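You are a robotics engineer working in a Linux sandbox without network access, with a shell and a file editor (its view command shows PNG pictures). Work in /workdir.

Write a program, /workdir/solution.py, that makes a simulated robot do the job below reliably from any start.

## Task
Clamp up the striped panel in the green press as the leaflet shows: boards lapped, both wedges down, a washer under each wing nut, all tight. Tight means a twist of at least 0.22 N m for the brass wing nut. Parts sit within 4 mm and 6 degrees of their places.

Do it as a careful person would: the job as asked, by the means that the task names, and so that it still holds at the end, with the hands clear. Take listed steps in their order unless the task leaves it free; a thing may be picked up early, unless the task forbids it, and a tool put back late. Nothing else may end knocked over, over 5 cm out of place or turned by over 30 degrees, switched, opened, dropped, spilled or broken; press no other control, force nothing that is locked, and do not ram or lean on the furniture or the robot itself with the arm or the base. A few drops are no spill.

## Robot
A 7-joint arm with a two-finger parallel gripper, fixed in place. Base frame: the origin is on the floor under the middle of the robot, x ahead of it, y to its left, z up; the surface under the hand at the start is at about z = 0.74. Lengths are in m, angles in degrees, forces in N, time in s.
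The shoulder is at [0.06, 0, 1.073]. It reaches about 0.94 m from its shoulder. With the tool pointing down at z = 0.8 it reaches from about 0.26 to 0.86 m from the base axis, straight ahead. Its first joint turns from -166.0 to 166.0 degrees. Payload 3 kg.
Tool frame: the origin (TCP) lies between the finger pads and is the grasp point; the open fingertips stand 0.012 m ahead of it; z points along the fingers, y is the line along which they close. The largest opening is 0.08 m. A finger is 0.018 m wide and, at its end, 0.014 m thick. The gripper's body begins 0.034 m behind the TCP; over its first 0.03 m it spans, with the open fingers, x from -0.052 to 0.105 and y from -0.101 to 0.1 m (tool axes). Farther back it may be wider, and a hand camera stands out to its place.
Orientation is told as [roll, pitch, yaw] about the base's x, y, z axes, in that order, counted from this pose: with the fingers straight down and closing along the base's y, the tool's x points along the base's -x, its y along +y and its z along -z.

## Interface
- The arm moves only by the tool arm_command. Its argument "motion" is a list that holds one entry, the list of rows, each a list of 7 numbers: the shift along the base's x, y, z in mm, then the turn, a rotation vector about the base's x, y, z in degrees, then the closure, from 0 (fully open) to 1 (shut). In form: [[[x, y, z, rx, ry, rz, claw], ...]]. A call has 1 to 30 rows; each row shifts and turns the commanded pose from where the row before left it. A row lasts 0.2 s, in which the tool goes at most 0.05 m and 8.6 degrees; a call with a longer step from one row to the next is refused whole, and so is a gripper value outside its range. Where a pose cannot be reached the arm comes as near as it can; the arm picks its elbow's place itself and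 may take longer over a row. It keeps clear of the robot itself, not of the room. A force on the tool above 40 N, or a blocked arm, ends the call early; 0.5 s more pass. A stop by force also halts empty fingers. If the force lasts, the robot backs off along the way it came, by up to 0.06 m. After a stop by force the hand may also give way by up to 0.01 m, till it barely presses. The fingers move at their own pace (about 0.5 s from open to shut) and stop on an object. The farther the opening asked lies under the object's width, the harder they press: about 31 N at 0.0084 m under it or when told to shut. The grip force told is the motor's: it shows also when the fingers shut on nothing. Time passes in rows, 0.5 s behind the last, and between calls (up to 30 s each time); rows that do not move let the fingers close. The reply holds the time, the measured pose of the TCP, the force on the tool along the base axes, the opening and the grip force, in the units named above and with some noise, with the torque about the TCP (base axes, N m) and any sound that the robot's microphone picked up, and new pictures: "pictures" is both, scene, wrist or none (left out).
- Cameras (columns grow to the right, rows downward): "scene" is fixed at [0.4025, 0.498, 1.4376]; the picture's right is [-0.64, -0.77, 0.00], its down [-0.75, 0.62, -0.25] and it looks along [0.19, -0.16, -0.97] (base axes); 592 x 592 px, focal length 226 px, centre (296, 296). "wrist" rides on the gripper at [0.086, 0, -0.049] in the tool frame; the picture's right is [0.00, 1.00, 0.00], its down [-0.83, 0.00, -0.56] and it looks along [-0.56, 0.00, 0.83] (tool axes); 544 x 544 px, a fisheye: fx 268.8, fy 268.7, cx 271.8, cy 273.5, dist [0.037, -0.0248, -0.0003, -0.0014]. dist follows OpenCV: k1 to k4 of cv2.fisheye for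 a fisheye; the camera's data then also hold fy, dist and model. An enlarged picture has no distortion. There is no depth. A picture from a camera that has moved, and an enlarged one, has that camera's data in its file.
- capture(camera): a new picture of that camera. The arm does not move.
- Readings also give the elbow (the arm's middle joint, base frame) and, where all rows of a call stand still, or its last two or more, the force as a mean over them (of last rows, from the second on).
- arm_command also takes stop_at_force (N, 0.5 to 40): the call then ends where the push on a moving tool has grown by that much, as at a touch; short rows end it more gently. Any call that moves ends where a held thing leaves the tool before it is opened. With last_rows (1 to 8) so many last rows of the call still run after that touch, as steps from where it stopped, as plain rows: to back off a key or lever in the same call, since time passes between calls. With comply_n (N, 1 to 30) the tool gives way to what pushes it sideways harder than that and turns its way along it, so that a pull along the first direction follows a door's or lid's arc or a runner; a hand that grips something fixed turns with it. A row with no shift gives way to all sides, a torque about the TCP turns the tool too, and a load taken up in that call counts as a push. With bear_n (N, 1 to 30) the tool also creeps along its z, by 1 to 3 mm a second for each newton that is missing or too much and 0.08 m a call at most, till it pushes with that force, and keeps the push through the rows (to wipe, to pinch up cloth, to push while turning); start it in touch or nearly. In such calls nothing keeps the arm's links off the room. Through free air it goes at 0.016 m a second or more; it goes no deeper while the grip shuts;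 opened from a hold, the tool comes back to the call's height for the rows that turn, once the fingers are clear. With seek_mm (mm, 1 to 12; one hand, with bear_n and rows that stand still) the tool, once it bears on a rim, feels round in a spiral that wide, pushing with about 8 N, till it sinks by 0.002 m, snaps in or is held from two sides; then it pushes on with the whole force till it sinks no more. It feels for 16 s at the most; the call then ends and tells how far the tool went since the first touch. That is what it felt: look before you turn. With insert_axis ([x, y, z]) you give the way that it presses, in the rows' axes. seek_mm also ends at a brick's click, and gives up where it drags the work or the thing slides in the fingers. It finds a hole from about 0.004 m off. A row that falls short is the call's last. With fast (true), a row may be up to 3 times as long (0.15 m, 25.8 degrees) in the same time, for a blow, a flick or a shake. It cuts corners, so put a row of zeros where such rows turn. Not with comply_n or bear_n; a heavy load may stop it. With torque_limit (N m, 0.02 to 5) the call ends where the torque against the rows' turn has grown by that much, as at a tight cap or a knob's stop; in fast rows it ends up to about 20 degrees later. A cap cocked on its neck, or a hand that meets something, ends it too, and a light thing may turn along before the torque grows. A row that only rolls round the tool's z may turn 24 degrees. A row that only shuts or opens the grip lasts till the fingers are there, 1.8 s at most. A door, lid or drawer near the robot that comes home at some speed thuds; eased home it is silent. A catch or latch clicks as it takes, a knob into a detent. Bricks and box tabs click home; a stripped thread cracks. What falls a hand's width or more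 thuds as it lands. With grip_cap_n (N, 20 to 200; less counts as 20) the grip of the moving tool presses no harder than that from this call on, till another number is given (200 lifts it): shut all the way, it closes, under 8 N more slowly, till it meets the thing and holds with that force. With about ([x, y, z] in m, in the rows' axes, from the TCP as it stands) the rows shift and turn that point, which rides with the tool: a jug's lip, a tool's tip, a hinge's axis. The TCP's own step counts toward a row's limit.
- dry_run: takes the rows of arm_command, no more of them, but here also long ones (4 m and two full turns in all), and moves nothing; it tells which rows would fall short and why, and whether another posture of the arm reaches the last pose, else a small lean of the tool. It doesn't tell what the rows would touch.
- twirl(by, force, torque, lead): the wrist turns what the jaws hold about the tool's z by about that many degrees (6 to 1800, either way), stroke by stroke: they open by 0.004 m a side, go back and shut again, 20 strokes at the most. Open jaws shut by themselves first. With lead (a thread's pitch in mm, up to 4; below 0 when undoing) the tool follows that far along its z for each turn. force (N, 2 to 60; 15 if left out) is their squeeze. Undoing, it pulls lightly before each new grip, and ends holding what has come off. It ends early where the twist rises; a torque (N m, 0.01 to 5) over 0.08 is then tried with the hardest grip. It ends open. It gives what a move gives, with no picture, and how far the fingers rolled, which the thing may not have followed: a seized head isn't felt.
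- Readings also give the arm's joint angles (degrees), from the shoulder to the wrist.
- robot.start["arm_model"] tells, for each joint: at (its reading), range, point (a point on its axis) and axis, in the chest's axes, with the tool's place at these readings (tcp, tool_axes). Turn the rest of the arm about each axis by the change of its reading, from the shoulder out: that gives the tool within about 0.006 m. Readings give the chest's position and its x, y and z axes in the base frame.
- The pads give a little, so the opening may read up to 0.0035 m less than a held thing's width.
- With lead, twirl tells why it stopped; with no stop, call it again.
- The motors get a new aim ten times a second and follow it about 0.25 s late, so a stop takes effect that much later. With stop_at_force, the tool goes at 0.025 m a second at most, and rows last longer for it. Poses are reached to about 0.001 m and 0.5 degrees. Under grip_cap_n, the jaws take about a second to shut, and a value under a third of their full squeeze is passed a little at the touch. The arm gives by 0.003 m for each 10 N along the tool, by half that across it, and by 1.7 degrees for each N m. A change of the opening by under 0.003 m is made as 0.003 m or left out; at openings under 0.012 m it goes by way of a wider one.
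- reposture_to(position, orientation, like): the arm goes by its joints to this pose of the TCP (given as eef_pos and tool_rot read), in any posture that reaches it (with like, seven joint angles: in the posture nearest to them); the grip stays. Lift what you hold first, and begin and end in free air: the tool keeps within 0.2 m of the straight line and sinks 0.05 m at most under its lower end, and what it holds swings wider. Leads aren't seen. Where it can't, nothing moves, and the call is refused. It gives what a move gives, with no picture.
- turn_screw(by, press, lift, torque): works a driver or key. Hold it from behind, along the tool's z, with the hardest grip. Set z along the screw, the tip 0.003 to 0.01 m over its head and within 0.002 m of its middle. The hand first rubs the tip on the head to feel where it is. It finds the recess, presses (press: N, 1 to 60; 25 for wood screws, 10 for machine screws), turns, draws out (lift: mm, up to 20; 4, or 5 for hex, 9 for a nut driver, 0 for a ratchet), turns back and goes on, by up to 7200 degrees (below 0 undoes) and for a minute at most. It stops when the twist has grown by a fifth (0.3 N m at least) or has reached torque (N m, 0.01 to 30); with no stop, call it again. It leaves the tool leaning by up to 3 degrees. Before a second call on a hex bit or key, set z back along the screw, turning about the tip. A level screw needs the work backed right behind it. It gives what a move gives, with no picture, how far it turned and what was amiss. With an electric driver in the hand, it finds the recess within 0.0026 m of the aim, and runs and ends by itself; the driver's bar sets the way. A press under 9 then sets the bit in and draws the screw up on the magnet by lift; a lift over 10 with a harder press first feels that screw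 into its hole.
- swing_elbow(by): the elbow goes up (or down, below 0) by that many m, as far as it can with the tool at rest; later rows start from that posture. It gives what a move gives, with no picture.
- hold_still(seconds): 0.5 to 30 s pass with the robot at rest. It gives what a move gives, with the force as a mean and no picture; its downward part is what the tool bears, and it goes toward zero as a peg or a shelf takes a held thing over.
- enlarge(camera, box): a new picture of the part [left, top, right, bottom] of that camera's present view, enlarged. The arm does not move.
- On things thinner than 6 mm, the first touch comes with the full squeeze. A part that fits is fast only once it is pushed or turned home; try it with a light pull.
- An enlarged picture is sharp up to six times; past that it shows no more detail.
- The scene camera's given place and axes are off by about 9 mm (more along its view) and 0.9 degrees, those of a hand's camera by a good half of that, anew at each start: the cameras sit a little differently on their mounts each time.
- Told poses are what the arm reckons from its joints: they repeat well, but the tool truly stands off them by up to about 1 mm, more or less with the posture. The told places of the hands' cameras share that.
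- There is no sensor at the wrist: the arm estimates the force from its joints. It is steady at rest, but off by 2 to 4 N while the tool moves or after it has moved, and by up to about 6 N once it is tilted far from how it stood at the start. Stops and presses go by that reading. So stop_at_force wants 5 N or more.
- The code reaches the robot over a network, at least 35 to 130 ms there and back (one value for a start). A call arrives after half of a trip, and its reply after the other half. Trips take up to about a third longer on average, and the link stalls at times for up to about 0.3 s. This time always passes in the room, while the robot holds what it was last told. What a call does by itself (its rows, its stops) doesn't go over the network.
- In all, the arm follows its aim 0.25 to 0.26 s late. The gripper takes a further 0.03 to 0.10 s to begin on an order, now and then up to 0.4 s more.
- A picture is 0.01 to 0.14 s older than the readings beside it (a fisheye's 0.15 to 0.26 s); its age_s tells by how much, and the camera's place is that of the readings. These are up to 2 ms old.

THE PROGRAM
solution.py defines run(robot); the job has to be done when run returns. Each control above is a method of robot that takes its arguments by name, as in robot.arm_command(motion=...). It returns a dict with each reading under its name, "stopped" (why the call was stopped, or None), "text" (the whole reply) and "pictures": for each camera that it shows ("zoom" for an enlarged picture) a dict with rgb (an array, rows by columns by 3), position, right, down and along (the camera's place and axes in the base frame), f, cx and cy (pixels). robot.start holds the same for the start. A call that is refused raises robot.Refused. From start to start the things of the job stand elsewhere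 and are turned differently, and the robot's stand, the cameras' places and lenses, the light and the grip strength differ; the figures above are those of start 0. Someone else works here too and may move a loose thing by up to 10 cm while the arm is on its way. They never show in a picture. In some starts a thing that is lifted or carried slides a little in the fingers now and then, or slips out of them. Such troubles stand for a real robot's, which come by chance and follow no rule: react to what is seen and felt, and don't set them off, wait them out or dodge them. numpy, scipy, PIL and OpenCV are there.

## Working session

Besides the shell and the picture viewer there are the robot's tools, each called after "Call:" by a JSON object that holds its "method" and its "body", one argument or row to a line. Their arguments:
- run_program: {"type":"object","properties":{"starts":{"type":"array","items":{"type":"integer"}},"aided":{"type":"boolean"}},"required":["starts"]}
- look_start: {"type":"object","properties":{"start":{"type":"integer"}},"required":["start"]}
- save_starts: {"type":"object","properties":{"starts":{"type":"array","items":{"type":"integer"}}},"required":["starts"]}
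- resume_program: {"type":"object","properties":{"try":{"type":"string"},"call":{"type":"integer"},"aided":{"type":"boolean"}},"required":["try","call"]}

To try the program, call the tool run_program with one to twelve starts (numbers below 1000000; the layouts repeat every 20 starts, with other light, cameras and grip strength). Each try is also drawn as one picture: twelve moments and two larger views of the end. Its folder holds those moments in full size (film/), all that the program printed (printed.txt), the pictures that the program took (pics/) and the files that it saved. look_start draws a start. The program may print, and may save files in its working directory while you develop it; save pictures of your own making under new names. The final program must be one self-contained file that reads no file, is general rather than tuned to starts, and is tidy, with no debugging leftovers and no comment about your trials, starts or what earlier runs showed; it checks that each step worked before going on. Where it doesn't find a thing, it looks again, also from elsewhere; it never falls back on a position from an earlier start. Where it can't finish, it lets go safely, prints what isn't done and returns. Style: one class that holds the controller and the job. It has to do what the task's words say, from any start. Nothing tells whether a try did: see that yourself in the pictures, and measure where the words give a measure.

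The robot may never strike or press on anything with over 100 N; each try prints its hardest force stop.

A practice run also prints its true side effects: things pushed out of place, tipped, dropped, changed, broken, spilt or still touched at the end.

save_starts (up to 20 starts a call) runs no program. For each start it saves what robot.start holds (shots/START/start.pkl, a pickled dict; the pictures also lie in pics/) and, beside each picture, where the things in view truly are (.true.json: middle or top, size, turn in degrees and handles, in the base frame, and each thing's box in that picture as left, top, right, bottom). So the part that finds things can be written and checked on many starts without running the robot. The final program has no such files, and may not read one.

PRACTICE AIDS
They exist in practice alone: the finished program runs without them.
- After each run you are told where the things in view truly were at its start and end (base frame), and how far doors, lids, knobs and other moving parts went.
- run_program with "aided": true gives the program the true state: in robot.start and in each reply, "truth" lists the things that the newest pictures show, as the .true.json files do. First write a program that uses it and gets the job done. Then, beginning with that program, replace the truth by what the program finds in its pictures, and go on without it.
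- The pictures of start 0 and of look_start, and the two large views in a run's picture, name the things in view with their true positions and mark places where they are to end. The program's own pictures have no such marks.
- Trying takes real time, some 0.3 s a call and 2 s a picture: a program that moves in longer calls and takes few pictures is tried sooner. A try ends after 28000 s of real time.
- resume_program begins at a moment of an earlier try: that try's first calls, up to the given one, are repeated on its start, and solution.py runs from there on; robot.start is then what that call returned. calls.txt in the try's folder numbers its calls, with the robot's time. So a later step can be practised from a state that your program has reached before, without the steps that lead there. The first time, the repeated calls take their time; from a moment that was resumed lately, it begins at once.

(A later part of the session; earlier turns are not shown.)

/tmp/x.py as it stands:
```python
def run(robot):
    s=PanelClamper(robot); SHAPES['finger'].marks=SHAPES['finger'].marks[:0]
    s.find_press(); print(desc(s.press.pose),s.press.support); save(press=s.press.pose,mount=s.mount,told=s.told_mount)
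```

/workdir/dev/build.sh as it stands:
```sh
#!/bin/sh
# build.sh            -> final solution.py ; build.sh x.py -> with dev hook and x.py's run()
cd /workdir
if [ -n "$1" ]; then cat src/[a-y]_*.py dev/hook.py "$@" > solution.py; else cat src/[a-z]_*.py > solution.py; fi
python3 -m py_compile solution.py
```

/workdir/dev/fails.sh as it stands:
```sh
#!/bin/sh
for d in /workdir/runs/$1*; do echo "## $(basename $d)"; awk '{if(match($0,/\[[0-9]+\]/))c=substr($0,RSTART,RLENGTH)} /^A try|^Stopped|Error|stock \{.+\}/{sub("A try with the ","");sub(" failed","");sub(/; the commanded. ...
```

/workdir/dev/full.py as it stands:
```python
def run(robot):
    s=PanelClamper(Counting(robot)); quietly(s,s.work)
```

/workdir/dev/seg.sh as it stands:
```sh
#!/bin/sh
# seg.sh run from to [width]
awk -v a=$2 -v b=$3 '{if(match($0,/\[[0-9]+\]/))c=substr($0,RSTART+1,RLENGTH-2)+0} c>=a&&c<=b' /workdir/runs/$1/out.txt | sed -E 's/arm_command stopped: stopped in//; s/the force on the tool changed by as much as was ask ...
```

```bash
cd /workdir && sh dev/seg.sh 042_start15 180 260 170 | grep -v "press moved" | head -20; grep "A try" runs/042_start15/out.txt | cut -c1-200; sh dev/build.sh dev/full.py
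```

```text
 [187] in hand [-0.43 -0.15 0.71] [-0.01 0.33 -0.09] sup [0.77 0.8 0.8 0.29 0.79 0.78] open 21.3 SLID
 [195] insert [42.17 -55.7 35.91] [-179.8 -0.1 -0.2] [1.8 1.4 -1.1] Tz 0.10 open 21.3
 [198] placed caul [0.07 -55.48 9.08] [0.1 0.2 -179.9] sup 0.85 
== call 198 t=289 cpu=39 real=414 caul
 plan first board [-228.46 39.79 -4.52] [0.4 -0.3 0.4] grip [-3.1 -25. 14.2] [180. 0. -90.] slack 5.0 drop 3.0 risk 0.8 cost 2.1 to [-82.5 -0. 23.3] [0. 0. 0.]
A try with the first board failed: the first board is no longer where it was.
[228] board20 first board W [-239.14 11.32 -4.93] [0.2 -0.6 0.5] sup 0.64 
 plan first board [-239.14 11.32 -4.93] [0.2 -0.6 0.5] grip [-3.1 -25. 14.2] [180. 0. -90.] slack 2.0 drop 3.0 risk 1.2 cost 2.5 to [-82.5 0. 23.3] [0. 0. 0.]
 [231] again [0.13 -0.1 -0.06] rot 0.3 sup 0.61
 [242] in hand [-0.35 0.07 1.09] [-0.05 -0.17 0.59] sup [0.43 0.44 0.44 0.32 0.19 0.2 ] open 28.8 
 [250] insert [-85.69 -25.04 39.29] [-179.9 0.1 -89.4] [0.8 0.6 -0.3] Tz 0.09 open 28.8
Traceback (most recent call last):
 File "solution.py", line 2353, in quietly
 try: job()
 ~~~^^
 File "solution.py", line 2238, in work
A try with the first board failed: the first board is no longer where it was.
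```

Call:
{"method": "run_program", "body": {
  "starts": [141,142,143,144,145,146,148,149,150,152,156,157]
}}

```text
start 141: the program ran to its end; ended at 2601 s after 1601 calls; force stops 0; side effects: none; picture: runs/043_start141/film.png
truly, at the start (base frame, m): walnut edge board middle [0.494, 0.459, 0.755], turned -85.0 degrees; pale lapped board middle [0.478, 0.651, 0.755], turned -85.0 degrees; walnut lapped board middle [0.272, 0.636, 0.755], turned 3.0 degrees; pale lapped board middle [0.489, 0.523, 0.755], turned -85.0 degrees; walnut lapped board middle [0.484, 0.587, 0.755], turned -85.0 degrees; pale edge board middle [0.351, 0.614, 0.755], turned 4.0 degrees; beech wedge middle [0.382, 0.427, 0.774], turned -24.0 degrees; beech wedge middle [0.3, 0.363, 0.752], turned -104.0 degrees; oak caul middle [0.461, 0.021, 0.756], turned 6.0 degrees; thick washer middle [0.479, -0.196, 0.758], turned -86.0 degrees; oak caul middle [0.539, -0.025, 0.756], turned 3.0 degrees; thick washer middle [0.518, -0.193, 0.758], turned -86.0 degrees; oak caul middle [0.451, -0.088, 0.756], turned 4.0 degrees; thick washer middle [0.558, -0.19, 0.758], turned -86.0 degrees; oak caul middle [0.455, -0.135, 0.756], turned 4.0 degrees; thick washer middle [0.597, -0.188, 0.758], turned -86.0 degrees
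truly, at the end (base frame, m): walnut edge board middle [0.442, 0.306, 0.783], turned -86.0 degrees; pale lapped board middle [0.448, 0.217, 0.783], turned -86.0 degrees; walnut lapped board middle [0.446, 0.246, 0.783], turned -86.0 degrees; pale lapped board middle [0.444, 0.276, 0.783], turned -86.0 degrees; walnut lapped board middle [0.45, 0.187, 0.783], turned -86.0 degrees; pale edge board middle [0.452, 0.156, 0.783], turned -86.0 degrees; beech wedge middle [0.476, 0.127, 0.786], turned -86.0 degrees; beech wedge middle [0.432, 0.124, 0.786], turned 94.0 degrees; oak caul middle [0.392, 0.218, 0.798], turned 94.0 degrees; thick washer middle [0.494, 0.358, 0.808], turned -82.0 degrees; oak caul middle [0.503, 0.227, 0.798], turned 94.0 degrees; thick washer middle [0.512, 0.095, 0.807], turned -97.0 degrees; oak caul middle [0.503, 0.226, 0.768], turned 94.0 degrees; thick washer middle [0.382, 0.351, 0.808], turned 24.0 degrees; oak caul middle [0.391, 0.218, 0.768], turned 94.0 degrees; thick washer middle [0.401, 0.087, 0.807], turned -94.0 degrees
failed tries 7 | The panel is clamped up. | == call 1601 t=2601 cpu=285 real=7051 end

start 142: the program ran to its end; ended at 1833 s after 1207 calls; force stops 0; side effects: none; picture: runs/043_start142/film.png
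truly, at the start (base frame, m): walnut edge board middle [0.514, 0.323, 0.755], turned -85.0 degrees; pale lapped board middle [0.556, 0.524, 0.755], turned 111.0 degrees; walnut lapped board middle [0.305, 0.437, 0.755], turned 5.0 degrees; pale lapped board middle [0.607, 0.395, 0.754], turned -83.0 degrees; walnut lapped board middle [0.503, 0.451, 0.755], turned -85.0 degrees; pale edge board middle [0.36, 0.474, 0.755], turned -170.0 degrees; beech wedge middle [0.375, 0.297, 0.774], turned -174.0 degrees; beech wedge middle [0.403, 0.352, 0.774], turned -68.0 degrees; oak caul middle [0.471, -0.118, 0.756], turned 4.0 degrees; thick washer middle [0.503, -0.323, 0.758], turned -86.0 degrees; oak caul middle [0.474, -0.166, 0.756], turned 4.0 degrees; thick washer middle [0.543, -0.32, 0.758], turned -86.0 degrees; oak caul middle [0.477, -0.214, 0.756], turned 4.0 degrees; thick washer middle [0.582, -0.318, 0.758], turned -86.0 degrees; oak caul middle [0.48, -0.262, 0.756], turned 4.0 degrees; thick washer middle [0.622, -0.315, 0.758], turned -86.0 degrees
truly, at the end (base frame, m): walnut edge board middle [0.461, 0.18, 0.783], turned -87.0 degrees; pale lapped board middle [0.462, 0.15, 0.783], turned -87.0 degrees; walnut lapped board middle [0.464, 0.121, 0.783], turned -87.0 degrees; pale lapped board middle [0.466, 0.091, 0.783], turned -87.0 degrees; walnut lapped board middle [0.467, 0.061, 0.783], turned -87.0 degrees; pale edge board middle [0.469, 0.031, 0.783], turned -87.0 degrees; beech wedge middle [0.492, 0.001, 0.786], turned 93.0 degrees; beech wedge middle [0.448, -0.001, 0.786], turned -88.0 degrees; oak caul middle [0.522, 0.1, 0.798], turned 93.0 degrees; thick washer middle [0.402, 0.226, 0.808], turned -21.0 degrees; oak caul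 middle [0.409, 0.094, 0.798], turned 93.0 degrees; thick washer middle [0.528, -0.031, 0.807], turned 143.0 degrees; oak caul middle [0.409, 0.094, 0.768], turned 93.0 degrees; thick washer middle [0.417, -0.037, 0.807], turned 141.0 degrees; oak caul middle [0.521, 0.101, 0.768], turned 93.0 degrees; thick washer middle [0.514, 0.232, 0.808], turned -157.0 degrees
failed tries 3 | The panel is clamped up. | == call 1207 t=1833 cpu=127 real=5714 end

start 143: the program ran to its end; ended at 1658 s after 1107 calls; force stops 0; side effects: none; picture: runs/043_start143/film.png
truly, at the start (base frame, m): walnut edge board middle [0.525, 0.332, 0.755], turned -87.0 degrees; pale lapped board middle [0.505, 0.557, 0.754], turned 97.0 degrees; walnut lapped board middle [0.286, 0.435, 0.755], turned 15.0 degrees; pale lapped board middle [0.521, 0.396, 0.755], turned -87.0 degrees; walnut lapped board middle [0.517, 0.46, 0.755], turned -87.0 degrees; pale edge board middle [0.389, 0.456, 0.755], turned 3.0 degrees; beech wedge middle [0.397, 0.329, 0.774], turned -87.0 degrees; beech wedge middle [0.358, 0.316, 0.774], turned 115.0 degrees; oak caul middle [0.5, -0.11, 0.756], turned 4.0 degrees; thick washer middle [0.534, -0.314, 0.758], turned -86.0 degrees; oak caul middle [0.503, -0.158, 0.756], turned 4.0 degrees; thick washer middle [0.574, -0.311, 0.758], turned -86.0 degrees; oak caul middle [0.507, -0.205, 0.756], turned 4.0 degrees; thick washer middle [0.613, -0.308, 0.758], turned -86.0 degrees; oak caul middle [0.51, -0.253, 0.756], turned 4.0 degrees; thick washer middle [0.653, -0.305, 0.758], turned -86.0 degrees
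truly, at the end (base frame, m): walnut edge board middle [0.468, 0.2, 0.783], turned -84.0 degrees; pale lapped board middle [0.478, 0.111, 0.783], turned -84.0 degrees; walnut lapped board middle [0.474, 0.141, 0.783], turned -84.0 degrees; pale lapped board middle [0.473, 0.171, 0.783], turned -84.0 degrees; walnut lapped board middle [0.481, 0.081, 0.783], turned -84.0 degrees; pale edge board middle [0.484, 0.052, 0.783], turned -84.0 degrees; beech wedge middle [0.508, 0.023, 0.786], turned -84.0 degrees; beech wedge middle [0.465, 0.019, 0.786], turned 96.0 degrees; oak caul middle [0.421, 0.111, 0.768], turned 95.0 degrees; thick washer middle [0.546, -0.008, 0.807], turned -125.0 degrees; oak caul middle [0.533, 0.122, 0.798], turned 95.0 degrees; thick washer middle [0.434, -0.019, 0.808], turned -81.0 degrees; oak caul middle [0.422, 0.111, 0.798], turned 96.0 degrees; thick washer middle [0.521, 0.254, 0.808], turned -124.0 degrees; oak caul middle [0.533, 0.122, 0.768], turned 96.0 degrees; thick washer middle [0.409, 0.243, 0.808], turned 136.0 degrees
failed tries 0 | The panel is clamped up. | == call 1107 t=1658 cpu=107 real=5510 end

start 144: the program ran to its end; ended at 1895 s after 1230 calls; force stops 1, the hardest at 42 N; side effects: none; picture: runs/043_start144/film.png
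truly, at the start (base frame, m): walnut edge board middle [0.482, 0.423, 0.755], turned -83.0 degrees; pale lapped board middle [0.519, 0.643, 0.755], turned -66.0 degrees; walnut lapped board middle [0.238, 0.578, 0.755], turned 155.0 degrees; pale lapped board middle [0.474, 0.487, 0.755], turned -83.0 degrees; walnut lapped board middle [0.466, 0.55, 0.755], turned -83.0 degrees; pale edge board middle [0.338, 0.538, 0.755], turned 7.0 degrees; beech wedge middle [0.391, 0.628, 0.774], turned -60.0 degrees; beech wedge middle [0.246, 0.377, 0.774], turned -2.0 degrees; oak caul middle [0.398, -0.024, 0.756], turned 6.0 degrees; thick washer middle [0.439, -0.226, 0.758], turned -84.0 degrees; oak caul middle [0.403, -0.071, 0.756], turned 6.0 degrees; thick washer middle [0.479, -0.222, 0.758], turned -84.0 degrees; oak caul middle [0.408, -0.119, 0.756], turned 6.0 degrees; thick washer middle [0.518, -0.218, 0.758], turned -84.0 degrees; oak caul middle [0.413, -0.167, 0.756], turned 6.0 degrees; thick washer middle [0.557, -0.214, 0.758], turned -84.0 degrees
truly, at the end (base frame, m): walnut edge board middle [0.417, 0.261, 0.783], turned -87.0 degrees; pale lapped board middle [0.422, 0.171, 0.783], turned -87.0 degrees; walnut lapped board middle [0.423, 0.142, 0.783], turned -87.0 degrees; pale lapped board middle [0.42, 0.231, 0.783], turned -87.0 degrees; walnut lapped board middle [0.421, 0.201, 0.783], turned -87.0 degrees; pale edge board middle [0.425, 0.111, 0.783], turned -88.0 degrees; beech wedge middle [0.404, 0.08, 0.786], turned -88.0 degrees; beech wedge middle [0.448, 0.082, 0.786], turned -87.0 degrees; oak caul middle [0.365, 0.175, 0.798], turned 93.0 degrees; thick washer middle [0.471, 0.312, 0.808], turned -75.0 degrees; oak caul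 middle [0.478, 0.181, 0.768], turned 93.0 degrees; thick washer middle [0.372, 0.043, 0.807], turned -97.0 degrees; oak caul middle [0.477, 0.18, 0.798], turned 93.0 degrees; thick washer middle [0.484, 0.049, 0.808], turned -82.0 degrees; oak caul middle [0.366, 0.175, 0.768], turned 93.0 degrees; thick washer middle [0.359, 0.307, 0.808], turned -79.0 degrees
failed tries 4 | The panel is clamped up. | == call 1230 t=1895 cpu=170 real=5904 end

start 145: the program ran to its end; ended at 1429 s after 908 calls; force stops 0; side effects: none; picture: runs/043_start145/film.png
truly, at the start (base frame, m): walnut edge board middle [0.56, 0.465, 0.755], turned -87.0 degrees; pale lapped board middle [0.55, 0.657, 0.755], turned -87.0 degrees; walnut lapped board middle [0.301, 0.561, 0.75], turned 3.0 degrees; pale lapped board middle [0.557, 0.529, 0.755], turned -87.0 degrees; walnut lapped board middle [0.553, 0.593, 0.755], turned -87.0 degrees; pale edge board middle [0.419, 0.564, 0.755], turned -9.0 degrees; beech wedge middle [0.446, 0.433, 0.774], turned -27.0 degrees; beech wedge middle [0.347, 0.436, 0.774], turned -154.0 degrees; oak caul middle [0.456, -0.003, 0.756], turned 1.0 degrees; thick washer middle [0.478, -0.208, 0.758], turned -89.0 degrees; oak caul middle [0.456, -0.051, 0.756], turned 1.0 degrees; thick washer middle [0.517, -0.208, 0.758], turned -89.0 degrees; oak caul middle [0.457, -0.099, 0.756], turned 1.0 degrees; thick washer middle [0.557, -0.208, 0.758], turned -89.0 degrees; oak caul middle [0.457, -0.147, 0.756], turned 1.0 degrees; thick washer middle [0.596, -0.207, 0.758], turned -89.0 degrees
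truly, at the end (base frame, m): walnut edge board middle [0.485, 0.301, 0.783], turned -92.0 degrees; pale lapped board middle [0.482, 0.212, 0.783], turned -92.0 degrees; walnut lapped board middle [0.482, 0.182, 0.783], turned -92.0 degrees; pale lapped board middle [0.485, 0.271, 0.783], turned -92.0 degrees; walnut lapped board middle [0.484, 0.241, 0.783], turned -92.0 degrees; pale edge board middle [0.481, 0.151, 0.783], turned -92.0 degrees; beech wedge middle [0.458, 0.121, 0.786], turned -92.0 degrees; beech wedge middle [0.502, 0.12, 0.786], turned 88.0 degrees; oak caul middle [0.426, 0.219, 0.798], turned -92.0 degrees; thick washer middle [0.542, 0.348, 0.808], turned -151.0 degrees; oak caul middle [0.426, 0.219, 0.768], turned 88.0 degrees; thick washer middle [0.534, 0.084, 0.808], turned 134.0 degrees; oak caul middle [0.538, 0.216, 0.768], turned 88.0 degrees; thick washer middle [0.422, 0.088, 0.808], turned -90.0 degrees; oak caul middle [0.539, 0.216, 0.798], turned 88.0 degrees; thick washer middle [0.431, 0.352, 0.808], turned -163.0 degrees
failed tries 11 | Stopped because every try with the nut failed. Not done: the wing nuts. | == call 908 t=1429 cpu=135 real=3423 end

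start 146: the program ran to its end; ended at 3225 s after 1861 calls; force stops 0; side effects: none; picture: runs/043_start146/film.png
truly, at the start (base frame, m): walnut edge board middle [0.58, 0.294, 0.755], turned -97.0 degrees; pale lapped board middle [0.604, 0.485, 0.755], turned -97.0 degrees; walnut lapped board middle [0.4, 0.45, 0.755], turned -7.0 degrees; pale lapped board middle [0.588, 0.358, 0.755], turned -97.0 degrees; walnut lapped board middle [0.596, 0.421, 0.755], turned -97.0 degrees; pale edge board middle [0.456, 0.466, 0.755], turned 171.0 degrees; beech wedge middle [0.444, 0.257, 0.763], turned -95.0 degrees; beech wedge middle [0.401, 0.292, 0.774], turned -28.0 degrees; oak caul middle [0.452, -0.144, 0.756], turned -11.0 degrees; thick washer middle [0.433, -0.35, 0.758], turned -101.0 degrees; oak caul middle [0.443, -0.191, 0.756], turned -11.0 degrees; thick washer middle [0.472, -0.357, 0.758], turned -101.0 degrees; oak caul middle [0.434, -0.238, 0.756], turned -11.0 degrees; thick washer middle [0.511, -0.365, 0.758], turned -101.0 degrees; oak caul middle [0.425, -0.285, 0.756], turned -11.0 degrees; thick washer middle [0.549, -0.372, 0.758], turned -101.0 degrees
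truly, at the end (base frame, m): walnut edge board middle [0.496, 0.158, 0.783], turned -98.0 degrees; pale lapped board middle [0.485, 0.07, 0.783], turned -98.0 degrees; walnut lapped board middle [0.489, 0.099, 0.783], turned -98.0 degrees; pale lapped board middle [0.492, 0.129, 0.783], turned -98.0 degrees; walnut lapped board middle [0.481, 0.04, 0.783], turned -98.0 degrees; pale edge board middle [0.477, 0.01, 0.783], turned -98.0 degrees; beech wedge middle [0.451, -0.018, 0.786], turned 83.0 degrees; beech wedge middle [0.495, -0.023, 0.786], turned -98.0 degrees; oak caul middle [0.43, 0.083, 0.798], turned -98.0 degrees; thick washer middle [0.523, -0.062, 0.808], turned -28.0 degrees; oak caul middle [0.43, 0.083, 0.768], turned 83.0 degrees; thick washer middle [0.446, 0.213, 0.808], turned -41.0 degrees; oak caul middle [0.541, 0.069, 0.768], turned 83.0 degrees; thick washer middle [0.413, -0.048, 0.808], turned 134.0 degrees; oak caul middle [0.54, 0.07, 0.798], turned 83.0 degrees; thick washer middle [0.557, 0.199, 0.808], turned -163.0 degrees
failed tries 9 | RuntimeError: watchdog | == call 1861 t=3224 cpu=697 real=8007 end

start 148: the program ran to its end; ended at 1892 s after 1256 calls; force stops 0; side effects: none; picture: runs/043_start148/film.png
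truly, at the start (base frame, m): walnut edge board middle [0.093, 0.694, 0.755], turned -37.0 degrees; pale lapped board middle [-0.06, 0.81, 0.755], turned -37.0 degrees; walnut lapped board middle [-0.195, 0.668, 0.755], turned -133.0 degrees; pale lapped board middle [0.042, 0.733, 0.755], turned -37.0 degrees; walnut lapped board middle [-0.009, 0.771, 0.755], turned -37.0 degrees; pale edge board middle [-0.09, 0.671, 0.755], turned 53.0 degrees; beech wedge middle [0.013, 0.594, 0.774], turned -37.0 degrees; beech wedge middle [-0.048, 0.516, 0.774], turned 155.0 degrees; oak caul middle [0.36, 0.41, 0.748], turned -131.0 degrees; thick washer middle [0.554, 0.255, 0.758], turned -38.0 degrees; oak caul middle [0.417, 0.337, 0.756], turned 52.0 degrees; thick washer middle [0.578, 0.286, 0.758], turned -38.0 degrees; oak caul middle [0.455, 0.307, 0.756], turned 52.0 degrees; thick washer middle [0.602, 0.318, 0.758], turned -38.0 degrees; oak caul middle [0.492, 0.278, 0.756], turned 52.0 degrees; thick washer middle [0.626, 0.349, 0.758], turned -38.0 degrees
truly, at the end (base frame, m): walnut edge board middle [0.148, 0.557, 0.783], turned -38.0 degrees; pale lapped board middle [0.218, 0.501, 0.783], turned -38.0 degrees; walnut lapped board middle [0.241, 0.483, 0.783], turned -38.0 degrees; pale lapped board middle [0.171, 0.538, 0.783], turned -38.0 degrees; walnut lapped board middle [0.194, 0.52, 0.783], turned -38.0 degrees; pale edge board middle [0.266, 0.465, 0.783], turned -38.0 degrees; beech wedge middle [0.276, 0.428, 0.786], turned 141.0 degrees; beech wedge middle [0.303, 0.463, 0.786], turned -38.0 degrees; oak caul middle [0.178, 0.462, 0.798], turned -38.0 degrees; thick washer middle [0.282, 0.38, 0.807], turned -135.0 degrees; oak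 caul middle [0.247, 0.549, 0.768], turned 142.0 degrees; thick washer middle [0.351, 0.468, 0.808], turned 14.0 degrees; oak caul middle [0.248, 0.549, 0.798], turned 142.0 degrees; thick washer middle [0.144, 0.631, 0.808], turned 14.0 degrees; oak caul middle [0.179, 0.461, 0.768], turned 142.0 degrees; thick washer middle [0.075, 0.543, 0.808], turned 165.0 degrees
failed tries 3 | The panel is clamped up. | == call 1256 t=1892 cpu=156 real=5908 end

start 149: the program ran to its end; ended at 1762 s after 1174 calls; force stops 0; side effects: none; picture: runs/043_start149/film.png
truly, at the start (base frame, m): walnut edge board middle [0.493, 0.465, 0.755], turned -82.0 degrees; pale lapped board middle [0.464, 0.691, 0.754], turned -61.0 degrees; walnut lapped board middle [0.278, 0.566, 0.755], turned 8.0 degrees; pale lapped board middle [0.484, 0.528, 0.755], turned -82.0 degrees; walnut lapped board middle [0.475, 0.591, 0.755], turned -82.0 degrees; pale edge board middle [0.347, 0.576, 0.755], turned 8.0 degrees; beech wedge middle [0.346, 0.435, 0.774], turned -76.0 degrees; beech wedge middle [0.262, 0.442, 0.774], turned 2.0 degrees; oak caul middle [0.526, 0.039, 0.756], turned 12.0 degrees; thick washer middle [0.588, -0.158, 0.758], turned -78.0 degrees; oak caul middle [0.536, -0.008, 0.756], turned 12.0 degrees; thick washer middle [0.627, -0.15, 0.758], turned -78.0 degrees; oak caul middle [0.546, -0.055, 0.756], turned 12.0 degrees; thick washer middle [0.665, -0.142, 0.758], turned -78.0 degrees; oak caul middle [0.556, -0.102, 0.756], turned 12.0 degrees; thick washer middle [0.704, -0.134, 0.758], turned -78.0 degrees
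truly, at the end (base frame, m): walnut edge board middle [0.471, 0.318, 0.783], turned -77.0 degrees; pale lapped board middle [0.491, 0.231, 0.783], turned -77.0 degrees; walnut lapped board middle [0.485, 0.26, 0.783], turned -77.0 degrees; pale lapped board middle [0.478, 0.289, 0.783], turned -77.0 degrees; walnut lapped board middle [0.497, 0.202, 0.783], turned -77.0 degrees; pale edge board middle [0.503, 0.172, 0.783], turned -78.0 degrees; beech wedge middle [0.532, 0.147, 0.786], turned 103.0 degrees; beech wedge middle [0.489, 0.137, 0.786], turned -78.0 degrees; oak caul middle [0.436, 0.224, 0.798], turned 102.0 degrees; thick washer middle [0.406, 0.354, 0.808], turned -21.0 degrees; oak caul middle [0.544, 0.249, 0.798], turned 102.0 degrees; thick washer middle [0.463, 0.097, 0.808], turned 144.0 degrees; oak caul middle [0.435, 0.225, 0.768], turned 103.0 degrees; thick washer middle [0.516, 0.378, 0.808], turned -147.0 degrees; oak caul middle [0.545, 0.248, 0.768], turned 102.0 degrees; thick washer middle [0.573, 0.12, 0.807], turned 143.0 degrees
failed tries 2 | The panel is clamped up. | == call 1174 t=1762 cpu=140 real=5789 end

start 150: the program ran to its end; ended at 1719 s after 1160 calls; force stops 1, the hardest at 116 N; side effects: none; picture: runs/043_start150/film.png
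truly, at the start (base frame, m): walnut edge board middle [0.219, 0.621, 0.755], turned -45.0 degrees; pale lapped board middle [0.049, 0.78, 0.751], turned -44.0 degrees; walnut lapped board middle [-0.034, 0.549, 0.755], turned -163.0 degrees; pale lapped board middle [0.174, 0.667, 0.755], turned -45.0 degrees; walnut lapped board middle [0.129, 0.712, 0.755], turned -45.0 degrees; pale edge board middle [0.035, 0.625, 0.755], turned 45.0 degrees; beech wedge middle [0.075, 0.503, 0.774], turned -112.0 degrees; beech wedge middle [0.067, 0.445, 0.774], turned -13.0 degrees; oak caul middle [0.476, 0.267, 0.756], turned 43.0 degrees; thick washer middle [0.631, 0.131, 0.758], turned -47.0 degrees; oak caul middle [0.508, 0.232, 0.756], turned 43.0 degrees; thick washer middle [0.66, 0.158, 0.758], turned -47.0 degrees; oak caul middle [0.541, 0.197, 0.756], turned 43.0 degrees; thick washer middle [0.689, 0.185, 0.758], turned -47.0 degrees; oak caul middle [0.574, 0.162, 0.756], turned 43.0 degrees; thick washer middle [0.718, 0.212, 0.758], turned -47.0 degrees
truly, at the end (base frame, m): walnut edge board middle [0.271, 0.487, 0.783], turned -44.0 degrees; pale lapped board middle [0.335, 0.424, 0.783], turned -44.0 degrees; walnut lapped board middle [0.313, 0.445, 0.783], turned -44.0 degrees; pale lapped board middle [0.292, 0.466, 0.783], turned -44.0 degrees; walnut lapped board middle [0.356, 0.403, 0.783], turned -44.0 degrees; pale edge board middle [0.379, 0.382, 0.783], turned -44.0 degrees; beech wedge middle [0.416, 0.376, 0.786], turned 136.0 degrees; beech wedge middle [0.385, 0.345, 0.786], turned -44.0 degrees; oak caul middle [0.292, 0.389, 0.798], turned 136.0 degrees; thick washer middle [0.464, 0.377, 0.807], turned -91.0 degrees; oak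 caul middle [0.291, 0.388, 0.768], turned 136.0 degrees; thick washer middle [0.274, 0.561, 0.808], turned -110.0 degrees; oak caul middle [0.37, 0.468, 0.768], turned 136.0 degrees; thick washer middle [0.386, 0.297, 0.808], turned -90.0 degrees; oak caul middle [0.37, 0.469, 0.798], turned 136.0 degrees; thick washer middle [0.196, 0.481, 0.808], turned -113.0 degrees
failed tries 1 | The panel is clamped up. | == call 1160 t=1719 cpu=128 real=5741 end

start 152: the program ran to its end; ended at 1820 s after 1203 calls; force stops 0; side effects: none; picture: runs/043_start152/film.png
truly, at the start (base frame, m): walnut edge board middle [0.415, 0.607, 0.755], turned -57.0 degrees; pale lapped board middle [0.352, 0.796, 0.755], turned -65.0 degrees; walnut lapped board middle [0.157, 0.597, 0.755], turned -179.0 degrees; pale lapped board middle [0.38, 0.661, 0.755], turned -57.0 degrees; walnut lapped board middle [0.345, 0.715, 0.755], turned -57.0 degrees; pale edge board middle [0.235, 0.648, 0.755], turned 33.0 degrees; beech wedge middle [0.305, 0.541, 0.774], turned -57.0 degrees; beech wedge middle [0.253, 0.417, 0.751], turned -145.0 degrees; oak caul middle [0.594, 0.194, 0.756], turned 33.0 degrees; thick washer middle [0.723, 0.033, 0.758], turned -57.0 degrees; oak caul middle [0.62, 0.154, 0.756], turned 33.0 degrees; thick washer middle [0.756, 0.054, 0.758], turned -57.0 degrees; oak caul middle [0.646, 0.114, 0.756], turned 33.0 degrees; thick washer middle [0.789, 0.076, 0.758], turned -57.0 degrees; oak caul middle [0.673, 0.074, 0.756], turned 33.0 degrees; thick washer middle [0.822, 0.097, 0.758], turned -57.0 degrees
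truly, at the end (base frame, m): walnut edge board middle [0.439, 0.449, 0.783], turned -57.0 degrees; pale lapped board middle [0.487, 0.373, 0.783], turned -57.0 degrees; walnut lapped board middle [0.472, 0.399, 0.783], turned -57.0 degrees; pale lapped board middle [0.456, 0.424, 0.783], turned -57.0 degrees; walnut lapped board middle [0.505, 0.349, 0.783], turned -57.0 degrees; pale edge board middle [0.521, 0.323, 0.783], turned -57.0 degrees; beech wedge middle [0.556, 0.309, 0.786], turned 123.0 degrees; beech wedge middle [0.519, 0.285, 0.786], turned -57.0 degrees; oak caul middle [0.531, 0.41, 0.798], turned 124.0 degrees; thick washer middle [0.603, 0.299, 0.807], turned -9.0 degrees; oak caul middle [0.437, 0.347, 0.768], turned 123.0 degrees; thick washer middle [0.51, 0.238, 0.808], turned 0.0 degrees; oak caul middle [0.437, 0.348, 0.798], turned 123.0 degrees; thick washer middle [0.458, 0.52, 0.808], turned -10.0 degrees; oak caul middle [0.531, 0.409, 0.768], turned 123.0 degrees; thick washer middle [0.365, 0.458, 0.808], turned 56.0 degrees
failed tries 1 | The panel is clamped up. | == call 1203 t=1820 cpu=155 real=5750 end

start 156: the program ran to its end; ended at 1790 s after 1099 calls; force stops 0; side effects: none; picture: runs/043_start156/film.png
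truly, at the start (base frame, m): walnut edge board middle [0.446, 0.492, 0.755], turned -96.0 degrees; pale lapped board middle [0.507, 0.726, 0.755], turned -87.0 degrees; walnut lapped board middle [0.235, 0.596, 0.755], turned 10.0 degrees; pale lapped board middle [0.441, 0.562, 0.755], turned -80.0 degrees; walnut lapped board middle [0.431, 0.625, 0.755], turned -80.0 degrees; pale edge board middle [0.304, 0.607, 0.755], turned 10.0 degrees; beech wedge middle [0.176, 0.462, 0.751], turned -83.0 degrees; beech wedge middle [0.28, 0.48, 0.774], turned -180.0 degrees; oak caul middle [0.443, 0.058, 0.756], turned 6.0 degrees; thick washer middle [0.485, -0.144, 0.758], turned -84.0 degrees; oak caul middle [0.448, 0.011, 0.756], turned 6.0 degrees; thick washer middle [0.524, -0.14, 0.758], turned -84.0 degrees; oak caul middle [0.453, -0.037, 0.756], turned 6.0 degrees; thick washer middle [0.563, -0.136, 0.758], turned -84.0 degrees; oak caul middle [0.447, -0.089, 0.756], turned -178.0 degrees; thick washer middle [0.603, -0.131, 0.758], turned -84.0 degrees
truly, at the end (base frame, m): walnut edge board middle [0.401, 0.345, 0.783], turned -81.0 degrees; pale lapped board middle [0.415, 0.256, 0.783], turned -81.0 degrees; walnut lapped board middle [0.41, 0.286, 0.783], turned -81.0 degrees; pale lapped board middle [0.406, 0.315, 0.783], turned -81.0 degrees; walnut lapped board middle [0.42, 0.227, 0.783], turned -81.0 degrees; pale edge board middle [0.425, 0.196, 0.783], turned -81.0 degrees; beech wedge middle [0.407, 0.162, 0.786], turned 99.0 degrees; beech wedge middle [0.451, 0.169, 0.786], turned 99.0 degrees; oak caul middle [0.359, 0.254, 0.798], turned 99.0 degrees; thick washer middle [0.49, 0.141, 0.808], turned -140.0 degrees; oak caul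 middle [0.358, 0.254, 0.768], turned 99.0 degrees; thick washer middle [0.449, 0.402, 0.808], turned -30.0 degrees; oak caul middle [0.469, 0.27, 0.798], turned 99.0 degrees; thick washer middle [0.339, 0.385, 0.808], turned -150.0 degrees; oak caul middle [0.469, 0.271, 0.768], turned -81.0 degrees; thick washer middle [0.378, 0.123, 0.808], turned -113.0 degrees
failed tries 4 | Stopped because every try with the nut failed. Not done: the wing nuts. | == call 1099 t=1790 cpu=180 real=5010 end

start 157: the program ran to its end; ended at 1890 s after 1260 calls; force stops 1, the hardest at 40 N; side effects: none; picture: runs/043_start157/film.png
truly, at the start (base frame, m): walnut edge board middle [0.59, -0.039, 0.755], turned -138.0 degrees; pale lapped board middle [0.849, 0.019, 0.755], turned -162.0 degrees; walnut lapped board middle [0.581, 0.158, 0.755], turned -44.0 degrees; pale lapped board middle [0.675, -0.029, 0.755], turned -134.0 degrees; walnut lapped board middle [0.72, 0.016, 0.755], turned -134.0 degrees; pale edge board middle [0.631, 0.109, 0.755], turned -44.0 degrees; beech wedge middle [0.521, 0.061, 0.774], turned -94.0 degrees; beech wedge middle [0.41, 0.057, 0.752], turned 26.0 degrees; oak caul middle [0.254, -0.316, 0.756], turned -43.0 degrees; thick washer middle [0.127, -0.48, 0.758], turned -133.0 degrees; oak caul middle [0.221, -0.351, 0.756], turned -43.0 degrees; thick washer middle [0.156, -0.507, 0.758], turned -133.0 degrees; oak caul middle [0.188, -0.386, 0.756], turned -43.0 degrees; thick washer middle [0.185, -0.534, 0.758], turned -133.0 degrees; oak caul middle [0.155, -0.421, 0.756], turned -43.0 degrees; thick washer middle [0.214, -0.561, 0.758], turned -133.0 degrees
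truly, at the end (base frame, m): walnut edge board middle [0.483, -0.133, 0.783], turned -136.0 degrees; pale lapped board middle [0.418, -0.195, 0.783], turned -136.0 degrees; walnut lapped board middle [0.44, -0.175, 0.783], turned -136.0 degrees; pale lapped board middle [0.462, -0.154, 0.783], turned -136.0 degrees; walnut lapped board middle [0.397, -0.216, 0.783], turned -136.0 degrees; pale edge board middle [0.375, -0.238, 0.783], turned -136.0 degrees; beech wedge middle [0.369, -0.274, 0.786], turned 44.0 degrees; beech wedge middle [0.338, -0.243, 0.786], turned -136.0 degrees; oak caul middle [0.385, -0.15, 0.798], turned -136.0 degrees; thick washer middle [0.479, -0.059, 0.808], turned 147.0 degrees; oak caul middle [0.462, -0.231, 0.798], turned 44.0 degrees; thick washer middle [0.556, -0.139, 0.808], turned 91.0 degrees; oak caul middle [0.462, -0.231, 0.768], turned 44.0 degrees; thick washer middle [0.367, -0.323, 0.808], turned 91.0 degrees; oak caul middle [0.384, -0.15, 0.768], turned 44.0 degrees; thick washer middle [0.289, -0.242, 0.807], turned -58.0 degrees
failed tries 2 | The panel is clamped up. | == call 1260 t=1890 cpu=134 real=5907 end
```

```bash
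cd /workdir; ls; ls runs | tail -15; sh dev/fails.sh 043 | cut -c1-220 | head -120
```

```text
__pycache__
dev
pics
runs
shots
solution.py
src
start0
041_start7
041_start9
042_start15
043_start141
043_start142
043_start143
043_start144
043_start145
043_start146
043_start148
043_start149
043_start150
043_start152
043_start156
043_start157
## 043_start141
[648] washer: way row 12: the held thing left the tool
[699] washer: way row 5: the held thing left the tool
[1030] nut: way row 10: the held thing left the tool
[1119] nut: the nut does not come to lie as it is needed. [1188] [1257]
[1311] nut: way row 8: the held thing left the tool
## 043_start142
[461] caul: the caul did not come up.
[737] nut: the nut is no longer where it was.
[942] nut: the fingers did not get round the nut.
## 043_start143
## 043_start144
[175] caul: the caul is no longer where it was.
[328] lapped board: the lapped board is no longer where it was.
[656] nut: way row 17: the held thing left the tool
[689] nut: way row 30: the held thing left the tool
## 043_start145
[417] lapped board: no lapped board was found.
[813] nut: a nut is not seen on its stud. [823] [835] [845] [855] [865] [875] [885] [895] [905]
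[905] Stopped because every try with the nut. 
## 043_start146
[263] lapped board: the fingers did not get round the lapped board.
[294] lapped board: way row 5: the held thing left the tool [395]
[641] washer: way row 1: the held thing left the tool
[676] washer: way row 7: the held thing left the tool
[706] washer: the washer did not come up.
[756] washer: the washer is no longer where it was.
[1140] nut: there is no way to take the nut.
[1564] nut: no nut was found.
[0]     if _tm.time()-T0>LIMIT[0]: raise RuntimeError('watchdog')
[0] RuntimeError: watchdog
## 043_start148
[620] washer: way row 11: the held thing left the tool
[832] nut: the fingers did not close on the nut.
[984] nut: way row 5: the held thing left the tool
## 043_start149
[248] lapped board: the lapped board is no longer where it was.
[523] caul: way row 5: the held thing left the tool
## 043_start150
[501] caul: the fingers did not close on the caul.
## 043_start152
[151] caul: the caul is no longer where it was.
## 043_start156
[176] == call 176 t=300 cpu=52 real=822 stock {'wedge': 1}
[800] nut: way row 30: the held thing left the tool
[1042] nut: there is no way to take the nut. [1071] [1096]
[1096] Stopped because every try with the nut. 
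## 043_start157
[458] wedge: the wedge does not sit well in the fingers.
[978] nut: way row 5: the held thing left the tool
```

```bash
cd /workdir; wc src/* dev/src/* 2>/dev/null; cat dev/build.sh dev/dr.sh dev/seg.sh dev/fails.sh
```

```text
   334   1860  14884 src/a_geometry.py
   246   1577  12817 src/b_vision.py
   224   1557  10793 src/c_motion.py
   355   2325  18775 src/d_find.py
   230   1284  12152 src/e_arm.py
   192   1235  10641 src/f_stock.py
   441   2516  22832 src/g_handle.py
   221   1123  10488 src/h_job.py
     4      3     49 src/z_run.py
  2247  13480 113431 total
#!/bin/sh
# build.sh            -> final solution.py ; build.sh x.py -> with dev hook and x.py's run()
cd /workdir
if [ -n "$1" ]; then cat src/[a-y]_*.py dev/hook.py "$@" > solution.py; else cat src/[a-z]_*.py > solution.py; fi
python3 -m py_compile solution.py
#!/bin/sh
# dr.sh RUN [n]: drops and what followed
sed -n '/DROPPED\|held thing left\|A try/,$p' /workdir/runs/$1/out.txt | grep -E "DROPPED|stopped:.*left the tool; the commanded pose is \[|^\[[0-9]+\]|A try|GAVE|Stopped|Error|stopped:.*over|push|NOT OK" | grep -v "injected" | sed 's/A try with the .* failed:/FAIL/; s/cpu [0-9.]*//; s/sup 0\./s/; s/\.[0-9]*\([] ]\)/\1/g' | tr -s ' ' | cut -c1-110 | head -${2:-60}
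#!/bin/sh
# seg.sh run from to [width]
awk -v a=$2 -v b=$3 '{if(match($0,/\[[0-9]+\]/))c=substr($0,RSTART+1,RLENGTH-2)+0} c>=a&&c<=b' /workdir/runs/$1/out.txt | sed -E 's/arm_command stopped: stopped in//; s/the force on the tool changed by as much as was aske/touch/; s/ +/ /g; s/\[ /[/g; s/ cpu [0-9.]+//' | cut -c1-${4:-170}
#!/bin/sh
for d in /workdir/runs/$1*; do echo "## $(basename $d)"; awk '{if(match($0,/\[[0-9]+\]/))c=substr($0,RSTART,RLENGTH)} /^A try|^Stopped|Error|stock \{.+\}/{sub("A try with the ","");sub(" failed","");sub(/; the commanded.*/,"");sub(/Not done.*/,"");sub(/the arm was stopped on its way: stopped in/,"way"); print c,substr($0,1,90)}' $d/out.txt | awk '{k=$0; sub(/^[^ ]* /,"",k); if(k==p)printf " %s",$1; else printf "%s%s",(NR>1?"\n":""),$0; p=k} END{if(NR)print ""}'; done
```

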